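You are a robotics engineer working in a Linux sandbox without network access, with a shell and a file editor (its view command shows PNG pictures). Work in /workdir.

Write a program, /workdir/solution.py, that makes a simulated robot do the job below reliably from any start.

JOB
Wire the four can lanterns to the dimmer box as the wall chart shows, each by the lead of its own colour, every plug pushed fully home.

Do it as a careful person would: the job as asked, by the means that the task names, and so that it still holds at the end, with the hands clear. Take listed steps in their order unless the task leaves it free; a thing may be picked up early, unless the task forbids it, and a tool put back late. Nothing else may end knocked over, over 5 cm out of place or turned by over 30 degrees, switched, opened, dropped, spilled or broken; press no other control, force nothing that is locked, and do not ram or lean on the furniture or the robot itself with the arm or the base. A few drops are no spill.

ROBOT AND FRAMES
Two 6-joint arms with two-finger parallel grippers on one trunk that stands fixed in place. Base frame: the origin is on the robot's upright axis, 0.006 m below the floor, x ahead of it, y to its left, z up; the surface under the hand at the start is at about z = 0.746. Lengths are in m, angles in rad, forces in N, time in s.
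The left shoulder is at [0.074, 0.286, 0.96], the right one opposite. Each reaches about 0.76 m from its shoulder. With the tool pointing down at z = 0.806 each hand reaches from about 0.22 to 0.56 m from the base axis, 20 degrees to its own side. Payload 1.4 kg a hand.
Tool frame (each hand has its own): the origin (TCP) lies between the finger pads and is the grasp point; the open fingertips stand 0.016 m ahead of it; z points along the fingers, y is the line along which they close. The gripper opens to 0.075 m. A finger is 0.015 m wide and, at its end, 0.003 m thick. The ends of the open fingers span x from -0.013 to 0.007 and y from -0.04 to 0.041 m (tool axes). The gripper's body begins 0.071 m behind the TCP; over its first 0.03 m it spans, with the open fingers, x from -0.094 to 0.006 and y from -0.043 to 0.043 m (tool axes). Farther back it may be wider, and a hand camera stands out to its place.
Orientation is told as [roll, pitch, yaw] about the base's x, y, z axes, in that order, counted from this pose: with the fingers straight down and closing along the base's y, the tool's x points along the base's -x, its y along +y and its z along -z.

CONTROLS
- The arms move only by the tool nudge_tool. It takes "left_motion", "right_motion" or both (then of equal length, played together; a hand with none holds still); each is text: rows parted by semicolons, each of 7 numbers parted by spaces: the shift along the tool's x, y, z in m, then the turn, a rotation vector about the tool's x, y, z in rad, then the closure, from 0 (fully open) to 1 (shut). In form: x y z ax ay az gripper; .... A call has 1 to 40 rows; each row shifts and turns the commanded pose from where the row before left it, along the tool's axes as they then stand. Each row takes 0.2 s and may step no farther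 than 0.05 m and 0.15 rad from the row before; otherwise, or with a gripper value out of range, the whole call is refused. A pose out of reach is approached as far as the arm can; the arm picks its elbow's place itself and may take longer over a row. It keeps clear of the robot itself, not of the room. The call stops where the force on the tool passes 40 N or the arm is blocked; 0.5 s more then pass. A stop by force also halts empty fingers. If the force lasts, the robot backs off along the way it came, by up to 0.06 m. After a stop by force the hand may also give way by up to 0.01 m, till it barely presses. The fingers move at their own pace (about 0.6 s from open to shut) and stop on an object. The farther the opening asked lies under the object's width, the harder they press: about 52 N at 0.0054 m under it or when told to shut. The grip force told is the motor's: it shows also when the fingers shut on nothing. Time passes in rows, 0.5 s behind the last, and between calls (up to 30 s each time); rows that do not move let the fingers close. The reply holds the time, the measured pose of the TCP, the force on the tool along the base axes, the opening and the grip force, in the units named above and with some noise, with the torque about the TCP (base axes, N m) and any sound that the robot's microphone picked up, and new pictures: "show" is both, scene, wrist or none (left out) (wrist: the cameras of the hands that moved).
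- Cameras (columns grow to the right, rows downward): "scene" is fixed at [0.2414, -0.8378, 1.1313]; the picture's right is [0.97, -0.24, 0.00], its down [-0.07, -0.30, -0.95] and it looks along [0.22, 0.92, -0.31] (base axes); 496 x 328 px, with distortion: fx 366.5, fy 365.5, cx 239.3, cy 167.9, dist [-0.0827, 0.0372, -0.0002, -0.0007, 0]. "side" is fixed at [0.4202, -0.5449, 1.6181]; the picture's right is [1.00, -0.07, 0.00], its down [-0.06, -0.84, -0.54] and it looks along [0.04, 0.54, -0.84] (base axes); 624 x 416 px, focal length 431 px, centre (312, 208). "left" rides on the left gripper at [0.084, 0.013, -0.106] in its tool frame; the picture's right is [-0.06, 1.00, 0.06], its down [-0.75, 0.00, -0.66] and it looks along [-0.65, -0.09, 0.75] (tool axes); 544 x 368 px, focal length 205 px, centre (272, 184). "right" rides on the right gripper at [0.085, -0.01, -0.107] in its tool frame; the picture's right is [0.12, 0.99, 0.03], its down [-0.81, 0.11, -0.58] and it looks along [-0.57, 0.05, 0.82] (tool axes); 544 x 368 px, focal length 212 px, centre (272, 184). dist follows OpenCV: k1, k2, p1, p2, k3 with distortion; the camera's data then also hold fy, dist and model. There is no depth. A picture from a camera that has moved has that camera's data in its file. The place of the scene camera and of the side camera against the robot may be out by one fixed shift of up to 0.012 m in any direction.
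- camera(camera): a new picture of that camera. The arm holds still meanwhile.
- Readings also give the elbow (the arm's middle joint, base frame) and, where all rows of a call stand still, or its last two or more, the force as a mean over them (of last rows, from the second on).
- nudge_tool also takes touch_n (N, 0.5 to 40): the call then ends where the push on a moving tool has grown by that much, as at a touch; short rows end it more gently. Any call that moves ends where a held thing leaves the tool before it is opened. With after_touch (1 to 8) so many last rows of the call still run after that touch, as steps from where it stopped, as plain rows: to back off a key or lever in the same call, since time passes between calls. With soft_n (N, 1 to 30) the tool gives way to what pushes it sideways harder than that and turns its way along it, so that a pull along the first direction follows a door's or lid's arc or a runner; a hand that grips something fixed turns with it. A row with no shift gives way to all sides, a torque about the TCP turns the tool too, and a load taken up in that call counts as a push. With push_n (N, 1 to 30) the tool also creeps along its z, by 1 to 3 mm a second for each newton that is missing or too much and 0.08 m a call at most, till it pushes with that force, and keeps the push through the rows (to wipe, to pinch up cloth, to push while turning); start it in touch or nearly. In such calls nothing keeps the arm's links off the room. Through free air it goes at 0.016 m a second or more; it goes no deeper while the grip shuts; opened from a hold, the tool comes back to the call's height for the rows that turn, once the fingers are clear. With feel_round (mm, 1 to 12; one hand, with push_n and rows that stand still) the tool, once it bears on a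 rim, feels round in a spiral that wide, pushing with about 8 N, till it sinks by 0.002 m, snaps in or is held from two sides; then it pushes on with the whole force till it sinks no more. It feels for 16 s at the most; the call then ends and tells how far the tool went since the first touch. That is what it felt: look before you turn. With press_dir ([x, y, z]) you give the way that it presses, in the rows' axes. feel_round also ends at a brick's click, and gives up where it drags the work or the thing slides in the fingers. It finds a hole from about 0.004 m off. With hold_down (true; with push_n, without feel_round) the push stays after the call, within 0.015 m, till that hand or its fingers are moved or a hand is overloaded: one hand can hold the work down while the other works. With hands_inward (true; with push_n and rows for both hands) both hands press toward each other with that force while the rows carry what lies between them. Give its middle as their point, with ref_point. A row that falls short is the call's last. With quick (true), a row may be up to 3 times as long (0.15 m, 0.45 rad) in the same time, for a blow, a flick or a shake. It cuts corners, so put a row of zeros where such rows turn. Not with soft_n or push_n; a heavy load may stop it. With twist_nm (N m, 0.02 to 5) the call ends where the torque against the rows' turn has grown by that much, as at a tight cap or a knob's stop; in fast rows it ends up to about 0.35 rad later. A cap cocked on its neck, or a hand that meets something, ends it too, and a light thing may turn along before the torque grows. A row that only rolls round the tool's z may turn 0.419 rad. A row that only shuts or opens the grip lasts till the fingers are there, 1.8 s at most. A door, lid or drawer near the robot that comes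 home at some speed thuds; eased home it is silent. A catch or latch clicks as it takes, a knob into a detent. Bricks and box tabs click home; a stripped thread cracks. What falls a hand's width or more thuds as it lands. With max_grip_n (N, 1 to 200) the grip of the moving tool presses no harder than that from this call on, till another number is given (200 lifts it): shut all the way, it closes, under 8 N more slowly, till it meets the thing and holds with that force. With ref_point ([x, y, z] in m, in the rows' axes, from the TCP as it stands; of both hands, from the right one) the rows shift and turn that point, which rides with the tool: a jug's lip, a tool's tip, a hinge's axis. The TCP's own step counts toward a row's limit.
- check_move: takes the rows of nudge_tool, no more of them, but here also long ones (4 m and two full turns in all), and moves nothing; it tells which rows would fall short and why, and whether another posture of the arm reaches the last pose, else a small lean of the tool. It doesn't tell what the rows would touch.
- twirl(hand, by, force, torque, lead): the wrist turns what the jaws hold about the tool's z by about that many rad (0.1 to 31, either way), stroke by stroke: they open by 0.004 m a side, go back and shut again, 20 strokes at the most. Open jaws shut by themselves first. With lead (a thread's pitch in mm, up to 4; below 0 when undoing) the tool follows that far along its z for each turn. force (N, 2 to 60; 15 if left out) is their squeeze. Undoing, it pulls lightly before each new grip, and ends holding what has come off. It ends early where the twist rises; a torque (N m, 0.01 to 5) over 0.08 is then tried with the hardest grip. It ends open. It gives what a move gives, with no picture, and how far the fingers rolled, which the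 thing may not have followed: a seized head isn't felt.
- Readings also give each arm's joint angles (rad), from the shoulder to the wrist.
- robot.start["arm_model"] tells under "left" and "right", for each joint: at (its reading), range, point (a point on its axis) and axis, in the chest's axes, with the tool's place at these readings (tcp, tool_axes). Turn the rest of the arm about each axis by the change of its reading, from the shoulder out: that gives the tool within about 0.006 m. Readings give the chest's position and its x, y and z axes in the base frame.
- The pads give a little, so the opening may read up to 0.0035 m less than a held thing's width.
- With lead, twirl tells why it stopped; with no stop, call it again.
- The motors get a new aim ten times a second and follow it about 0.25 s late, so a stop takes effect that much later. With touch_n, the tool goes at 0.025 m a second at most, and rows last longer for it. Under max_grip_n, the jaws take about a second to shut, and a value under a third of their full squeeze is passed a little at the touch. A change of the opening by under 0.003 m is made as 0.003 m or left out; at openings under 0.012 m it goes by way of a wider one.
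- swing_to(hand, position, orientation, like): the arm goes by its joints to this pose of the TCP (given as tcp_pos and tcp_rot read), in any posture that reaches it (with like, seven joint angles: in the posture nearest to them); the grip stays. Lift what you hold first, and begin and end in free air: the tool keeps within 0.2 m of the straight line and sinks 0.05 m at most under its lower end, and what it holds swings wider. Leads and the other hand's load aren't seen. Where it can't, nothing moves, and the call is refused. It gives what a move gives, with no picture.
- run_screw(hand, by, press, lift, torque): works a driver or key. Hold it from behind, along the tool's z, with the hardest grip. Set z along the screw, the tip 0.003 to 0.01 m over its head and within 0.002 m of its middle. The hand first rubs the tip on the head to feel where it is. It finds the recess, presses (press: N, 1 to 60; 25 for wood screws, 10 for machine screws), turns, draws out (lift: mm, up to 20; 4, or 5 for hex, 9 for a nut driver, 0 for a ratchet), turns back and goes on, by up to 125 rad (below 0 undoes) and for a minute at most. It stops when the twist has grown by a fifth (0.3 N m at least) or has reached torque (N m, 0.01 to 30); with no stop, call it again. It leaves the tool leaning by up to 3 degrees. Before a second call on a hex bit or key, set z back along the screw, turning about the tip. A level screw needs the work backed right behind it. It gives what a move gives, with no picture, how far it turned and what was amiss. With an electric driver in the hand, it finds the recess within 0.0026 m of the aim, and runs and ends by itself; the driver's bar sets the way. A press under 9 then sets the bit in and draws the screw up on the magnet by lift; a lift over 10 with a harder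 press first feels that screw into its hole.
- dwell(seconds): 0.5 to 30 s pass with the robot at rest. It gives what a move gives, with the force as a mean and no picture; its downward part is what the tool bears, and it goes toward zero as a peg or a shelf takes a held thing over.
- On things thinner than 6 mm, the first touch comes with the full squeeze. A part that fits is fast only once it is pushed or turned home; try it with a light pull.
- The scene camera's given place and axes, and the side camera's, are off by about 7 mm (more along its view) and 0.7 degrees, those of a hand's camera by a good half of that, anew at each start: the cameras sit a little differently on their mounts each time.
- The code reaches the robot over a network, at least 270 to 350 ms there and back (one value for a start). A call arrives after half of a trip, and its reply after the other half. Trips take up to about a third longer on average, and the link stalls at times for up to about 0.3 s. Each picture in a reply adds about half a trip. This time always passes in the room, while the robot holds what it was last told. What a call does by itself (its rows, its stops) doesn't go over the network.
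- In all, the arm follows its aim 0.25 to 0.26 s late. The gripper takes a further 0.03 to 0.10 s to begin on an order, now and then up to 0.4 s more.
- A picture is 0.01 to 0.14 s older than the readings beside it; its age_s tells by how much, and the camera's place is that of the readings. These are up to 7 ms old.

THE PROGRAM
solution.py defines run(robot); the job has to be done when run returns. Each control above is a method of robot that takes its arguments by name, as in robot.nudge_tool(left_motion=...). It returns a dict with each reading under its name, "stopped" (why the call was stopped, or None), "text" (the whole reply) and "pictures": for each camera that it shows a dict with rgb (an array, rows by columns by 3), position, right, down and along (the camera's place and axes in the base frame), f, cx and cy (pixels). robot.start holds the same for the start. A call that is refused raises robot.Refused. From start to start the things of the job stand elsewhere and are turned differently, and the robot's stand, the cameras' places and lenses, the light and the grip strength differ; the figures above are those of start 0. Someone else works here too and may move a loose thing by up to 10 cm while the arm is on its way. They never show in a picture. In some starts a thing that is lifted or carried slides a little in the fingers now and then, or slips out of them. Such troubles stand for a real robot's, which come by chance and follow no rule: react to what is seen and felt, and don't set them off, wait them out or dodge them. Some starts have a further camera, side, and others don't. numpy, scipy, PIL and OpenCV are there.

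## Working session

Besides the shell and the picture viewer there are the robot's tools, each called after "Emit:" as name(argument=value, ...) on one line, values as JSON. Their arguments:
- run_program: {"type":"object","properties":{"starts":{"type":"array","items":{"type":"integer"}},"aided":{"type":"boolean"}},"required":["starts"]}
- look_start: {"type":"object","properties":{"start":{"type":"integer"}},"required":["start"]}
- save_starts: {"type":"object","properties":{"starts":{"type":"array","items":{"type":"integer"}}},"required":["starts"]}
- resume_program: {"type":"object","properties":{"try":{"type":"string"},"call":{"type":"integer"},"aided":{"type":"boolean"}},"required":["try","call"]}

Start 0 reads:
time_s: 0.0
left_tcp_pos: [0.2635, 0.0575, 0.9957]
left_tcp_rot: [-0.01, 0.007, -0.014]
left_wrist_force: [0.8, 0.4, -0.2]
left_moment: [-0.03, 0.0, 0.0]
left_width: 0.075
left_grip_force: 0.0
left_joint angles: [0.77, 0.29, 0.0, 1.433, 1.419, 1.559, 0.757]
left_elbow: [0.1278, 0.2339, 1.213]
right_tcp_pos: [0.2978, -0.1588, 1.0315]
right_tcp_rot: [0.003, -0.025, 0.005]
right_wrist_force: [0.5, -0.3, 0.7]
right_moment: [-0.02, 0.01, -0.02]
right_width: 0.075
right_grip_force: 0.1
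right_joint angles: [0.469, 0.162, 0.0, 1.44, 1.515, 1.578, 0.464]
right_elbow: [0.1161, -0.2719, 1.2209]
chest position: [0.0, -0.0002, 0.9599]
chest axes: [[1.0, 0.0, 0.0], [0.0, 1.0, 0.0], [0.0, 0.0, 1.0]]
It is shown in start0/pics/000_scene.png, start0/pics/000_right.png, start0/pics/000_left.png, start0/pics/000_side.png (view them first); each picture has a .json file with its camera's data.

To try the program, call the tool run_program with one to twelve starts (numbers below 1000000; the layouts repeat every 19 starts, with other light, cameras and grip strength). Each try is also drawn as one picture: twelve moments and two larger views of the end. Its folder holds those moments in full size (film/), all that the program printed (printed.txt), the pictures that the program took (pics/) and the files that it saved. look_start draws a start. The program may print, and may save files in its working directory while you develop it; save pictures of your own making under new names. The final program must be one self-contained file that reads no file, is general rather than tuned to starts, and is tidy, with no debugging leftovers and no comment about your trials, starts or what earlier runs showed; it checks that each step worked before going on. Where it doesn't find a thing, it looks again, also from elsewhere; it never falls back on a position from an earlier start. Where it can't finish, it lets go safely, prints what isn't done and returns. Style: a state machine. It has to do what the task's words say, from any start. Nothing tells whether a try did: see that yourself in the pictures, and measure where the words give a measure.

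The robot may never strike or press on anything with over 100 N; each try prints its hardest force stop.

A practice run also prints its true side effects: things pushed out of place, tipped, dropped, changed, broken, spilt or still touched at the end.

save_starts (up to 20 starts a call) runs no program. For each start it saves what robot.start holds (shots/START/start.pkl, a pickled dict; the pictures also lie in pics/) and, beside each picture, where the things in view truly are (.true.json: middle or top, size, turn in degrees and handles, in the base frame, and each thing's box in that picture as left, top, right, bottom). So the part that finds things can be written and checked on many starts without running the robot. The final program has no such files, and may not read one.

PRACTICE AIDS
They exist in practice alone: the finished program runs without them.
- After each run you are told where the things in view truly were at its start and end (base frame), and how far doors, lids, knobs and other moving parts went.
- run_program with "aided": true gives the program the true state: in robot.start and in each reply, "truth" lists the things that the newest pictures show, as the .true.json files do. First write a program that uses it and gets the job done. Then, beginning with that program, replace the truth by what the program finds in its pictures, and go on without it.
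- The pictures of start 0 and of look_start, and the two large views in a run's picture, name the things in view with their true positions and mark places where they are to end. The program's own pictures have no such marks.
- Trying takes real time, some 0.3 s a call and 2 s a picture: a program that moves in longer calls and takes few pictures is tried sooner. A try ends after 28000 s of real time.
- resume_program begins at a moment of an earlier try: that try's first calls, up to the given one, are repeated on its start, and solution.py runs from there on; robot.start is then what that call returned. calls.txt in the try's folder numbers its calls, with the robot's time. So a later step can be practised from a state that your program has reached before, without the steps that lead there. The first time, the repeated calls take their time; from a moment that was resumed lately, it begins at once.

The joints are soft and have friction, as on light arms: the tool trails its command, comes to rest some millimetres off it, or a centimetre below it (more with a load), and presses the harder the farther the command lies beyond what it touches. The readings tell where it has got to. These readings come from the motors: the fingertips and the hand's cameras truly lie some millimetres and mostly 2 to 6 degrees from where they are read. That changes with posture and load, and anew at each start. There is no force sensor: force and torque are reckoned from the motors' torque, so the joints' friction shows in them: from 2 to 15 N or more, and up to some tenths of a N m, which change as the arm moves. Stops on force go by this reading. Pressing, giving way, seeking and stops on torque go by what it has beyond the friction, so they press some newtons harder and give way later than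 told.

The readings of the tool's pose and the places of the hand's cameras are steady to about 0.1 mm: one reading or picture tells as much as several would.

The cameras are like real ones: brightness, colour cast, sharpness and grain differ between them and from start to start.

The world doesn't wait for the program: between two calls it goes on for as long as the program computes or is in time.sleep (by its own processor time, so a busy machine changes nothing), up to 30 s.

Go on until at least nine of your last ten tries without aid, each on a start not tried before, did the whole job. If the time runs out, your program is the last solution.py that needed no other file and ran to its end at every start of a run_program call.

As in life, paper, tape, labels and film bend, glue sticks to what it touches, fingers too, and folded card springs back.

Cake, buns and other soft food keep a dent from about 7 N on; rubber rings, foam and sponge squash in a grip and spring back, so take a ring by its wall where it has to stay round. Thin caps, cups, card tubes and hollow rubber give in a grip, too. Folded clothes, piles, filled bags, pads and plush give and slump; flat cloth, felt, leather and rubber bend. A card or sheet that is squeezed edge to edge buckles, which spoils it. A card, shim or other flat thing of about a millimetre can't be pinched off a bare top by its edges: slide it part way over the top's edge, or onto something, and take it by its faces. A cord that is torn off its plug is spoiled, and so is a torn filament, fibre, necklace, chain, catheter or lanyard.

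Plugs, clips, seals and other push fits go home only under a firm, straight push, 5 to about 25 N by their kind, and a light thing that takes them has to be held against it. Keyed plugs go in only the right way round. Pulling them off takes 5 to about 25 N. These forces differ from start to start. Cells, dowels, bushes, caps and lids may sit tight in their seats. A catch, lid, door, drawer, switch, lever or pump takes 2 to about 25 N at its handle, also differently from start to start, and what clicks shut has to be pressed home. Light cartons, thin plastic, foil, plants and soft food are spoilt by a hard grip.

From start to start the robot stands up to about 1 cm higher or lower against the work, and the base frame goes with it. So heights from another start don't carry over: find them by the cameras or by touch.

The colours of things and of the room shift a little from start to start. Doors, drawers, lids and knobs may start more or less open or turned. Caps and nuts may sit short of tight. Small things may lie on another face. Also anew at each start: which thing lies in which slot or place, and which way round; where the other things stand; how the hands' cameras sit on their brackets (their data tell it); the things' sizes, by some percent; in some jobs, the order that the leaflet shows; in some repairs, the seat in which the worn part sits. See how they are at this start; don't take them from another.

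```bash
cd /workdir; ls -laR . | head -50; for f in start0/pics/*.json; do echo $f; cat $f; echo; done; nproc; free -g; python3 -V; pip list 2>/dev/null
```

```text
.:
total 16
drwxr-xr-x  4 agent agent 4096 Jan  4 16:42 .
drwxr-xr-x 22 root  root  4096 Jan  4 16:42 ..
drwxr-xr-x  2 agent agent 4096 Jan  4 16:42 pics
drwxr-xr-x  3 agent agent 4096 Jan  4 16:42 start0

./pics:
total 8
drwxr-xr-x 2 agent agent 4096 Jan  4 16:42 .
drwxr-xr-x 4 agent agent 4096 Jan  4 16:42 ..

./start0:
total 12
drwxr-xr-x 3 agent agent 4096 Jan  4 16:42 .
drwxr-xr-x 4 agent agent 4096 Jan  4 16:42 ..
drwxr-xr-x 2 agent agent 4096 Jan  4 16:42 pics

./start0/pics:
total 1316
drwxr-xr-x 2 agent agent   4096 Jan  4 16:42 .
drwxr-xr-x 3 agent agent   4096 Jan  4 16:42 ..
-rw-r--r-- 1 agent agent    198 Jan  1  1970 000_left.json
-rw-r--r-- 1 agent agent 271694 Jan  1  1970 000_left.png
-rw-r--r-- 1 agent agent    200 Jan  1  1970 000_right.json
-rw-r--r-- 1 agent agent 325282 Jan  1  1970 000_right.png
-rw-r--r-- 1 agent agent    278 Jan  1  1970 000_scene.json
-rw-r--r-- 1 agent agent 279257 Jan  1  1970 000_scene.png
-rw-r--r-- 1 agent agent    198 Jan  1  1970 000_side.json
-rw-r--r-- 1 agent agent 434769 Jan  1  1970 000_side.png
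start0/pics/000_left.json
{"position": [0.1797, 0.0739, 1.1029], "right": [0.0733, 0.9945, -0.0749], "down": [0.7599, -0.0071, 0.65], "along": [0.6459, -0.1046, -0.7563], "f": 204.8, "cx": 272.0, "cy": 184.0, "age_s": 0.109}
start0/pics/000_right.json
{"position": [0.2097, -0.1706, 1.1362], "right": [-0.1284, 0.9914, -0.0239], "down": [0.7955, 0.1174, 0.5945], "along": [0.5922, 0.0574, -0.8037], "f": 211.9, "cx": 272.0, "cy": 184.0, "age_s": 0.114}
start0/pics/000_scene.json
{"position": [0.2414, -0.8378, 1.1313], "right": [0.972, -0.2351, 0.0], "down": [-0.0725, -0.2997, -0.9513], "along": [0.2236, 0.9246, -0.3083], "f": 366.5, "cx": 239.3, "cy": 167.9, "fy": 365.5, "dist": [-0.0827, 0.0372, -0.0002, -0.0007, 0], "model": "radial", "age_s": 0.132}
start0/pics/000_side.json
{"position": [0.4202, -0.5449, 1.6181], "right": [0.9976, -0.0693, 0.0], "down": [-0.0582, -0.8377, -0.543], "along": [0.0376, 0.5417, -0.8398], "f": 431.4, "cx": 312.0, "cy": 208.0, "age_s": 0.101}
2
               total        used        free      shared  buff/cache   available
Mem:               3           0           3           0           0           3
Swap:              0           0           0
Python 3.13.15
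```

View /workdir/start0/pics/000_scene.png

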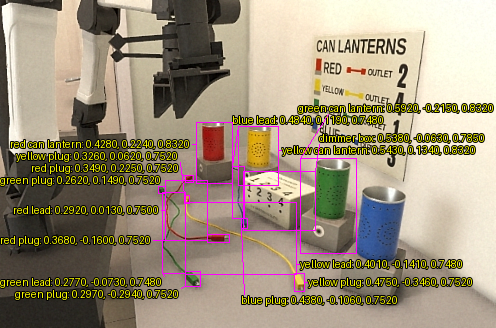

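View /workdir/start0/pics/000_right.png

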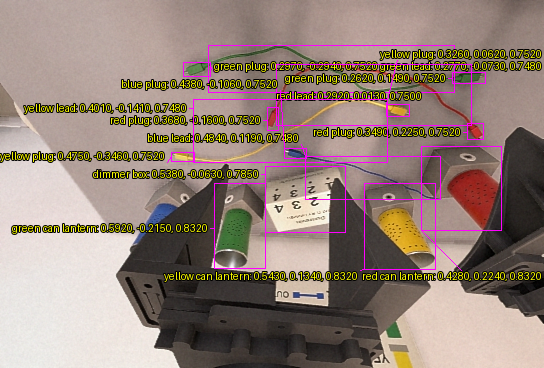

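View /workdir/start0/pics/000_left.png

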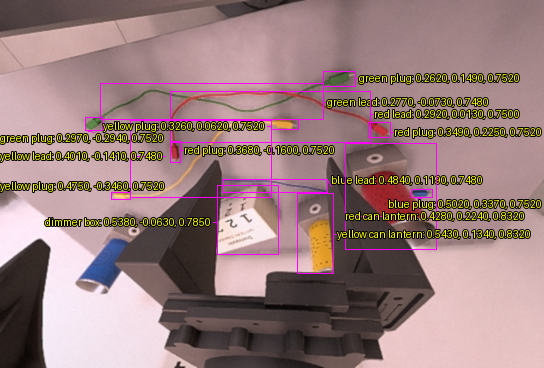

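View /workdir/start0/pics/000_side.png

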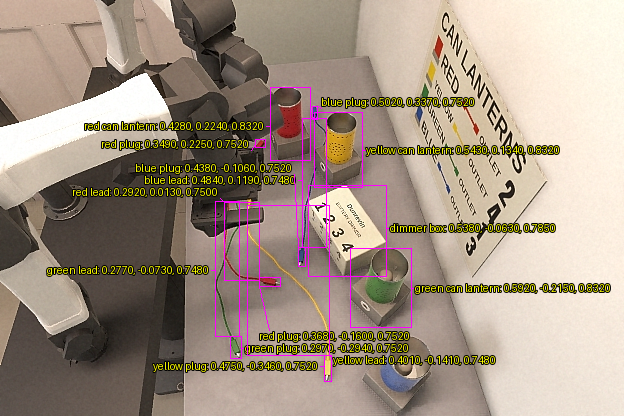

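Emit:
save_starts(starts=[0,1,2,3,4,5,6,7,8,9,10,11,12,13,14,15,16,17,18])

```text
shots/0: start.pkl, pics/000_scene.true.json, pics/000_right.true.json, pics/000_left.true.json, pics/000_side.true.json
shots/1: start.pkl, pics/000_scene.true.json, pics/000_right.true.json, pics/000_left.true.json, pics/000_side.true.json
shots/2: start.pkl, pics/000_scene.true.json, pics/000_right.true.json, pics/000_left.true.json, pics/000_side.true.json
shots/3: start.pkl, pics/000_scene.true.json, pics/000_right.true.json, pics/000_left.true.json, pics/000_side.true.json
shots/4: start.pkl, pics/000_scene.true.json, pics/000_right.true.json, pics/000_left.true.json, pics/000_side.true.json
shots/5: start.pkl, pics/000_scene.true.json, pics/000_right.true.json, pics/000_left.true.json, pics/000_side.true.json
shots/6: start.pkl, pics/000_scene.true.json, pics/000_right.true.json, pics/000_left.true.json, pics/000_side.true.json
shots/7: start.pkl, pics/000_scene.true.json, pics/000_right.true.json, pics/000_left.true.json, pics/000_side.true.json
shots/8: start.pkl, pics/000_scene.true.json, pics/000_right.true.json, pics/000_left.true.json, pics/000_side.true.json
shots/9: start.pkl, pics/000_scene.true.json, pics/000_right.true.json, pics/000_left.true.json, pics/000_side.true.json
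shots/10: start.pkl, pics/000_scene.true.json, pics/000_right.true.json, pics/000_left.true.json, pics/000_side.true.json
shots/11: start.pkl, pics/000_scene.true.json, pics/000_right.true.json, pics/000_left.true.json, pics/000_side.true.json
shots/12: start.pkl, pics/000_scene.true.json, pics/000_right.true.json, pics/000_left.true.json, pics/000_side.true.json
shots/13: start.pkl, pics/000_scene.true.json, pics/000_right.true.json, pics/000_left.true.json, pics/000_side.true.json
shots/14: start.pkl, pics/000_scene.true.json, pics/000_right.true.json, pics/000_left.true.json, pics/000_side.true.json
shots/15: start.pkl, pics/000_scene.true.json, pics/000_right.true.json, pics/000_left.true.json, pics/000_side.true.json
shots/16: start.pkl, pics/000_scene.true.json, pics/000_right.true.json, pics/000_left.true.json, pics/000_side.true.json
shots/17: start.pkl, pics/000_scene.true.json, pics/000_right.true.json, pics/000_left.true.json, pics/000_side.true.json
shots/18: start.pkl, pics/000_scene.true.json, pics/000_right.true.json, pics/000_left.true.json, pics/000_side.true.json
```

```bash
cd /workdir; ls shots/0 shots/0/pics; cat shots/0/pics/000_side.true.json; echo; python3 -c "
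import pickle, numpy, scipy, cv2, PIL
print(numpy.__version__, scipy.__version__, cv2.__version__, PIL.__version__)
s=pickle.load(open('shots/0/start.pkl','rb'))
for k,v in s.items():
    if k=='pictures':
        for c,p in v.items():
            print(c,{a:(b if a!='rgb' else b.shape) for a,b in p.items()})
    else: print(k,repr(v))
"; python3 -c "import matplotlib" ; python3 -c "import torch"; python3 -c "import sklearn"; python3 -c "import skimage"; which gcc g++ cc; ls /usr/share/fonts -R | head; python3 -c "help('modules')" 2>/dev/null | tail -80
```

```text
shots/0:
pics
start.pkl

shots/0/pics:
000_left.json
000_left.png
000_left.true.json
000_right.json
000_right.png
000_right.true.json
000_scene.json
000_scene.png
000_scene.true.json
000_side.json
000_side.png
000_side.true.json
{"time_s": 0.0, "things": [{"name": "green lead", "centre": [0.277, -0.073, 0.748], "corners": [[0.289, -0.274, 0.752], [0.267, 0.128, 0.752], [0.267, 0.128, 0.752], [0.289, -0.274, 0.752]], "top_z": 0.752, "box": [215, 201, 239, 336]}, {"name": "green plug", "centre": [0.262, 0.149, 0.752], "size": [0.012, 0.012, 0.047], "yaw": -49.0, "tilt": 90, "foot_top_z": [0.746, 0.758]}, {"name": "green plug", "centre": [0.297, -0.294, 0.752], "size": [0.012, 0.012, 0.047], "yaw": -118.0, "tilt": 90, "foot_top_z": [0.746, 0.758], "box": [230, 336, 241, 358]}, {"name": "red lead", "centre": [0.292, 0.013, 0.75], "corners": [[0.347, -0.154, 0.752], [0.337, 0.207, 0.752], [0.337, 0.207, 0.752], [0.299, -0.138, 0.748]], "top_z": 0.752, "box": [224, 202, 259, 280]}, {"name": "red plug", "centre": [0.349, 0.225, 0.752], "size": [0.012, 0.012, 0.047], "yaw": -158.0, "tilt": 90, "foot_top_z": [0.746, 0.758], "box": [255, 139, 265, 147]}, {"name": "red plug", "centre": [0.368, -0.16, 0.752], "size": [0.012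, 0.012, 0.047], "yaw": 8.0, "tilt": 90, "foot_top_z": [0.746, 0.758], "box": [259, 277, 280, 286]}, {"name": "blue lead", "centre": [0.484, 0.119, 0.748], "corners": [[0.442, -0.085, 0.752], [0.502, 0.316, 0.752], [0.502, 0.316, 0.752], [0.442, -0.085, 0.752]], "top_z": 0.752, "box": [302, 118, 326, 247]}, {"name": "blue plug", "centre": [0.502, 0.337, 0.752], "size": [0.012, 0.012, 0.047], "yaw": -23.0, "tilt": 90, "foot_top_z": [0.746, 0.758], "box": [312, 106, 317, 119]}, {"name": "blue plug", "centre": [0.438, -0.106, 0.752], "size": [0.012, 0.012, 0.047], "yaw": 141.0, "tilt": 90, "foot_top_z": [0.746, 0.758], "box": [298, 247, 305, 266]}, {"name": "yellow lead", "centre": [0.401, -0.141, 0.748], "corners": [[0.477, -0.325, 0.752], [0.477, -0.325, 0.752], [0.323, 0.041, 0.752], [0.323, 0.041, 0.752]], "top_z": 0.752, "box": [247, 205, 329, 355]}, {"name": "yellow plug", "centre": [0.326, 0.062, 0.752], "size": [0.012, 0.012, 0.047], "yaw": -39.0, "tilt": 90, "foot_top_z": [0.746, 0.758]}, {"name": "yellow plug", "centre": [0.475, -0.346, 0.752], "size": [0.012, 0.012, 0.047], "yaw": -41.0, "tilt": 90, "foot_top_z": [0.746, 0.758], "box": [324, 355, 331, 381]}, {"name": "red can lantern", "centre": [0.428, 0.224, 0.832], "size": [0.085, 0.085, 0.171], "yaw": -77.0, "tilt": 0, "foot_top_z": [0.746, 0.917], "box": [270, 87, 310, 160]}, {"name": "yellow can lantern", "centre": [0.543, 0.134, 0.832], "size": [0.085, 0.085, 0.171], "yaw": -65.0, "tilt": 1, "foot_top_z": [0.746, 0.918], "box": [314, 112, 362, 187]}, {"name": "dimmer box", "centre": [0.538, -0.063, 0.785], "size": [0.167, 0.098, 0.079], "yaw": -66.0, "tilt": 0, "foot_top_z": [0.746, 0.825], "box": [308, 185, 386, 276]}, {"name": "green can lantern", "centre": [0.592, -0.215, 0.832], "size": [0.085, 0.085,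 0.171], "yaw": -52.0, "tilt": 0, "foot_top_z": [0.746, 0.917], "box": [350, 248, 411, 327]}]}
2.3.5 1.16.1 4.12.0 12.3.0
stopped None
text 'time_s: 0.0\nleft_tcp_pos: [0.2635, 0.0575, 0.9957]\nleft_tcp_rot: [-0.01, 0.007, -0.014]\nleft_wrist_force: [0.8, 0.4, -0.2]\nleft_moment: [-0.03, 0.0, 0.0]\nleft_width: 0.075\nleft_grip_force: 0.0\nleft_joint angles: [0.77, 0.29, 0.0, 1.433, 1.419, 1.559, 0.757]\nleft_elbow: [0.1278, 0.2339, 1.213]\nright_tcp_pos: [0.2978, -0.1588, 1.0315]\nright_tcp_rot: [0.003, -0.025, 0.005]\nright_wrist_force: [0.5, -0.3, 0.7]\nright_moment: [-0.02, 0.01, -0.02]\nright_width: 0.075\nright_grip_force: 0.1\nright_joint angles: [0.469, 0.162, 0.0, 1.44, 1.515, 1.578, 0.464]\nright_elbow: [0.1161, -0.2719, 1.2209]\nchest position: [0.0, -0.0002, 0.9599]\nchest axes: [[1.0, 0.0, 0.0], [0.0, 1.0, 0.0], [0.0, 0.0, 1.0]]'
time_s 0.0
left_tcp_pos [0.2635, 0.0575, 0.9957]
left_tcp_rot [-0.01, 0.007, -0.014]
left_wrist_force [0.8, 0.4, -0.2]
left_moment [-0.03, 0.0, 0.0]
left_width 0.075
left_grip_force 0.0
left_joint angles [0.77, 0.29, 0.0, 1.433, 1.419, 1.559, 0.757]
left_elbow [0.1278, 0.2339, 1.213]
right_tcp_pos [0.2978, -0.1588, 1.0315]
right_tcp_rot [0.003, -0.025, 0.005]
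right_wrist_force [0.5, -0.3, 0.7]
right_moment [-0.02, 0.01, -0.02]
right_width 0.075
right_grip_force 0.1
right_joint angles [0.469, 0.162, 0.0, 1.44, 1.515, 1.578, 0.464]
right_elbow [0.1161, -0.2719, 1.2209]
chest position [0.0, -0.0002, 0.9599]
chest axes [[1.0, 0.0, 0.0], [0.0, 1.0, 0.0], [0.0, 0.0, 1.0]]
scene {'position': array([ 0.2414, -0.8378,  1.1313]), 'right': array([ 0.972 , -0.2351,  0.    ]), 'down': array([-0.0725, -0.2997, -0.9513]), 'along': array([ 0.2236,  0.9246, -0.3083]), 'f': 366.5, 'cx': 239.3, 'cy': 167.9, 'fy': 365.5, 'dist': array([-0.0827,  0.0372, -0.0002, -0.0007,  0.    ]), 'model': 'radial', 'age_s': 0.132, 'rgb': (328, 496, 3)}
right {'position': array([ 0.2097, -0.1706,  1.1362]), 'right': array([-0.1284,  0.9914, -0.0239]), 'down': array([0.7955, 0.1174, 0.5945]), 'along': array([ 0.5922,  0.0574, -0.8037]), 'f': 211.9, 'cx': 272.0, 'cy': 184.0, 'age_s': 0.114, 'rgb': (368, 544, 3)}
left {'position': array([0.1797, 0.0739, 1.1029]), 'right': array([ 0.0733,  0.9945, -0.0749]), 'down': array([ 0.7599, -0.0071,  0.65  ]), 'along': array([ 0.6459, -0.1046, -0.7563]), 'f': 204.8, 'cx': 272.0, 'cy': 184.0, 'age_s': 0.109, 'rgb': (368, 544, 3)}
side {'position': array([ 0.4202, -0.5449,  1.6181]), 'right': array([ 0.9976, -0.0693,  0.    ]), 'down': array([-0.0582, -0.8377, -0.543 ]), 'along': array([ 0.0376,  0.5417, -0.8398]), 'f': 431.4, 'cx': 312.0, 'cy': 208.0, 'age_s': 0.101, 'rgb': (416, 624, 3)}
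arm_model {'left': {'at': [0.77039, 0.28903, 0.0, 1.43204, 1.41843, 1.55875, 0.75695], 'range': [[-2.58309, 3.01942], [-1.53589, 2.05949], [0.0, 0.0], [0.03491, 3.05433], [-1.53589, 1.53589], [0.03491, 3.10669], [-2.05949, 2.05949]], 'point': [[0.06, 0.3, -0.0409], [0.0743, 0.2861, 0.0], [0.0743, 0.2861, 0.0], [0.1283, 0.2336, 0.253], [0.3086, 0.0587, 0.2757], [0.3371, 0.0311, 0.2017], [0.3085, 0.0582, 0.1664]], 'axis': [[0.0, 0.0, -1.0], [0.6964, 0.7176, 0.0], [0.0, 0.0, 0.0], [0.6964, 0.7176, 0.0], [0.6964, 0.7176, 0.0], [0.7176, -0.6964, 0.002], [0.0069, 0.0101, 0.9999]], 'slides': [False, False, False, False, False, False, False], 'tcp': [0.2636, 0.0575, 0.0357], 'tool_axes': [[-0.9999, 0.0136, 0.0068], [0.0135, 0.9999, -0.0102], [-0.0069, -0.0101, -0.9999]]}, 'right': {'at': [0.46914, 0.16249, 0.0, 1.43937, 1.51529, 1.57848, 0.46373], 'range': [[-2.58309, 3.01942], [-1.53589, 2.05949], [0.0, 0.0], [0.03491, 3.05433], [-1.53589, 1.53589], [0.03491, 3.10669], [-2.05949, 2.05949]], 'point': [[0.06, -0.3, -0.0409], [0.0778, -0.2909, 0.0], [0.0778, -0.2909, 0.0], [0.1159, -0.2716, 0.2605], [0.336, -0.1601, 0.3129], [0.3728, -0.1414, 0.2399], [0.3385, -0.1591, 0.2036]], 'axis': [[0.0, 0.0, 1.0], [-0.4522, 0.8919, 0.0], [0.0, 0.0, 0.0], [-0.4522, 0.8919, 0.0], [-0.4522, 0.8919, 0.0], [-0.8917, -0.452, -0.0244], [0.0252, 0.0042, -0.9997]], 'slides': [False, False, False, False, False, False, False], 'tcp': [0.2978, -0.1588, 0.0715], 'tool_axes': [[-0.9997, -0.0052, -0.0253], [-0.0053, 1.0, 0.0041], [0.0252, 0.0042, -0.9997]]}}
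__future__          _string             fileinput           resource
__hello__           _strptime           fnmatch             rlcompleter
__phello__          _struct             fractions           robot_link
_abc                _suggestions        fsspec              runpy
_aix_support        _symtable           ftplib              sched
_android_support    _sysconfig          functools           scipy
_apple_support      _sysconfigdata__linux_x86_64-linux-gnu gc                  secrets
_ast                _testbuffer         genericpath         select
_asyncio            _testcapi           getopt              selectors
_bisect             _testclinic         getpass             shelve
_blake2             _testclinic_limited gettext             shlex
_bz2                _testexternalinspection glfw                shutil
_codecs             _testimportmultiple glob                signal
_codecs_cn          _testinternalcapi   graphlib            site
_codecs_hk          _testlimitedcapi    grp                 smtplib
_codecs_iso2022     _testmultiphase     gzip                socket
_codecs_jp          _testsinglephase    hashlib             socketserver
_codecs_kr          _thread             heapq               sqlite3
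_codecs_tw          _threading_local    hmac                sre_compile
_collections        _tokenize           html                sre_constants
_collections_abc    _tracemalloc        http                sre_parse
_colorize           _typing             idlelib             ssl
_compat_pickle      _uuid               imaplib             stat
_compression        _warnings           importlib           statistics
_contextvars        _weakref            importlib_resources string
_csv                _weakrefset         inspect             stringprep
_ctypes             _xxtestfuzz         io                  struct
_ctypes_test        _zoneinfo           ipaddress           subprocess
_curses             abc                 itertools           symtable
_curses_panel       absl                json                sys
_datetime           antigravity         keyword             sysconfig
_dbm                argparse            linecache           syslog
_decimal            array               locale              tabnanny
_elementtree        ast                 logging             tarfile
_functools          asyncio             lzma                tempfile
_gdbm               atexit              mailbox             termios
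_hashlib            base64              marshal             test
_heapq              bdb                 math                textwrap
_imp                binascii            mimetypes           this
_interpchannels     bisect              mmap                threading
_interpqueues       builtins            modulefinder        time
_interpreters       bz2                 mujoco              timeit
_io                 cProfile            multiprocessing     tkinter
_ios_support        calendar            netrc               token
_json               cmath               ntpath              tokenize
_locale             cmd                 nturl2path          tomllib
_lsprof             code                numbers             trace
_lzma               codecs              numpy               traceback
_markupbase         codeop              opcode              tracemalloc
_md5                collections         operator            tty
_multibytecodec     colorsys            optparse            turtle
_multiprocessing    compileall          os                  turtledemo
_opcode             concurrent          pathlib             types
_opcode_metadata    configparser        pdb                 typing
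_operator           contextlib          pickle              typing_extensions
_osx_support        contextvars         pickletools         unicodedata
_pickle             copy                pkgutil             unittest
_posixshmem         copyreg             platform            urllib
_posixsubprocess    csv                 plistlib            uuid
_py_abc             ctypes              poplib              venv
_pydatetime         curses              posix               warnings
_pydecimal          cv2                 posixpath           wave
_pyio               dataclasses         pprint              weakref
_pylong             datetime            profile             webbrowser
_pyrepl             dbm                 pstats              wsgiref
_queue              decimal             pty                 xml
_random             difflib             pwd                 xmlrpc
_sha1               dis                 py_compile          xxlimited
_sha2               doctest             pyclbr              xxlimited_35
_sha3               email               pydoc               xxsubtype
_signal             encodings           pydoc_data          zipapp
_sitebuiltins       ensurepip           pyexpat             zipfile
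_socket             enum                queue               zipimport
_sqlite3            errno               quopri              zipp
_sre                etils               random              zlib
_ssl                faulthandler        re                  zoneinfo

Enter any module name to get more help.  Or, type "modules spam" to search
for modules whose name or summary contain the string "spam".
Traceback (most recent call last):
  File "<string>", line 1, in <module>
    import matplotlib
ModuleNotFoundError: No module named 'matplotlib'
Traceback (most recent call last):
  File "<string>", line 1, in <module>
    import torch
ModuleNotFoundError: No module named 'torch'
Traceback (most recent call last):
  File "<string>", line 1, in <module>
    import sklearn
ModuleNotFoundError: No module named 'sklearn'
Traceback (most recent call last):
  File "<string>", line 1, in <module>
    import skimage
ModuleNotFoundError: No module named 'skimage'
which: no gcc in (/usr/local/sbin:/usr/local/bin:/usr/sbin:/usr/bin:/sbin:/bin)
which: no g++ in (/usr/local/sbin:/usr/local/bin:/usr/sbin:/usr/bin:/sbin:/bin)
which: no cc in (/usr/local/sbin:/usr/local/bin:/usr/sbin:/usr/bin:/sbin:/bin)
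ls: cannot access '/usr/share/fonts': No such file or directory
```

```bash
cd /workdir; mkdir -p dev view; cat > dev/mont.py <<'E'
import pickle,sys,cv2,numpy as np
def load(i): return pickle.load(open(f'/workdir/shots/{i}/start.pkl','rb'))
def mont(ims,cols,out,labels=None):
    h=max(i.shape[0] for i in ims); w=max(i.shape[1] for i in ims)
    rows=(len(ims)+cols-1)//cols
    M=np.zeros((rows*h,cols*w,3),np.uint8)
    for k,i in enumerate(ims):
        if i.ndim==2: i=np.dstack([i]*3)
        i=np.ascontiguousarray(i).copy()
        if labels: cv2.putText(i,str(labels[k]),(4,16),0,0.55,(255,0,255),2)
        M[k//cols*h:k//cols*h+i.shape[0],k%cols*w:k%cols*w+i.shape[1]]=i
    cv2.imwrite(out,M[...,::-1])
if __name__=='__main__':
    S=[load(i) for i in range(19)]
    for c in ['scene','side','left','right']:
        mont([s['pictures'][c]['rgb'] for s in S[:9]],3,f'view/{c}_a.png',list(range(9)))
        mont([s['pictures'][c]['rgb'] for s in S[9:]],3,f'view/{c}_b.png',list(range(9,19)))
E
python3 dev/mont.py
```

```text
(no output)
```

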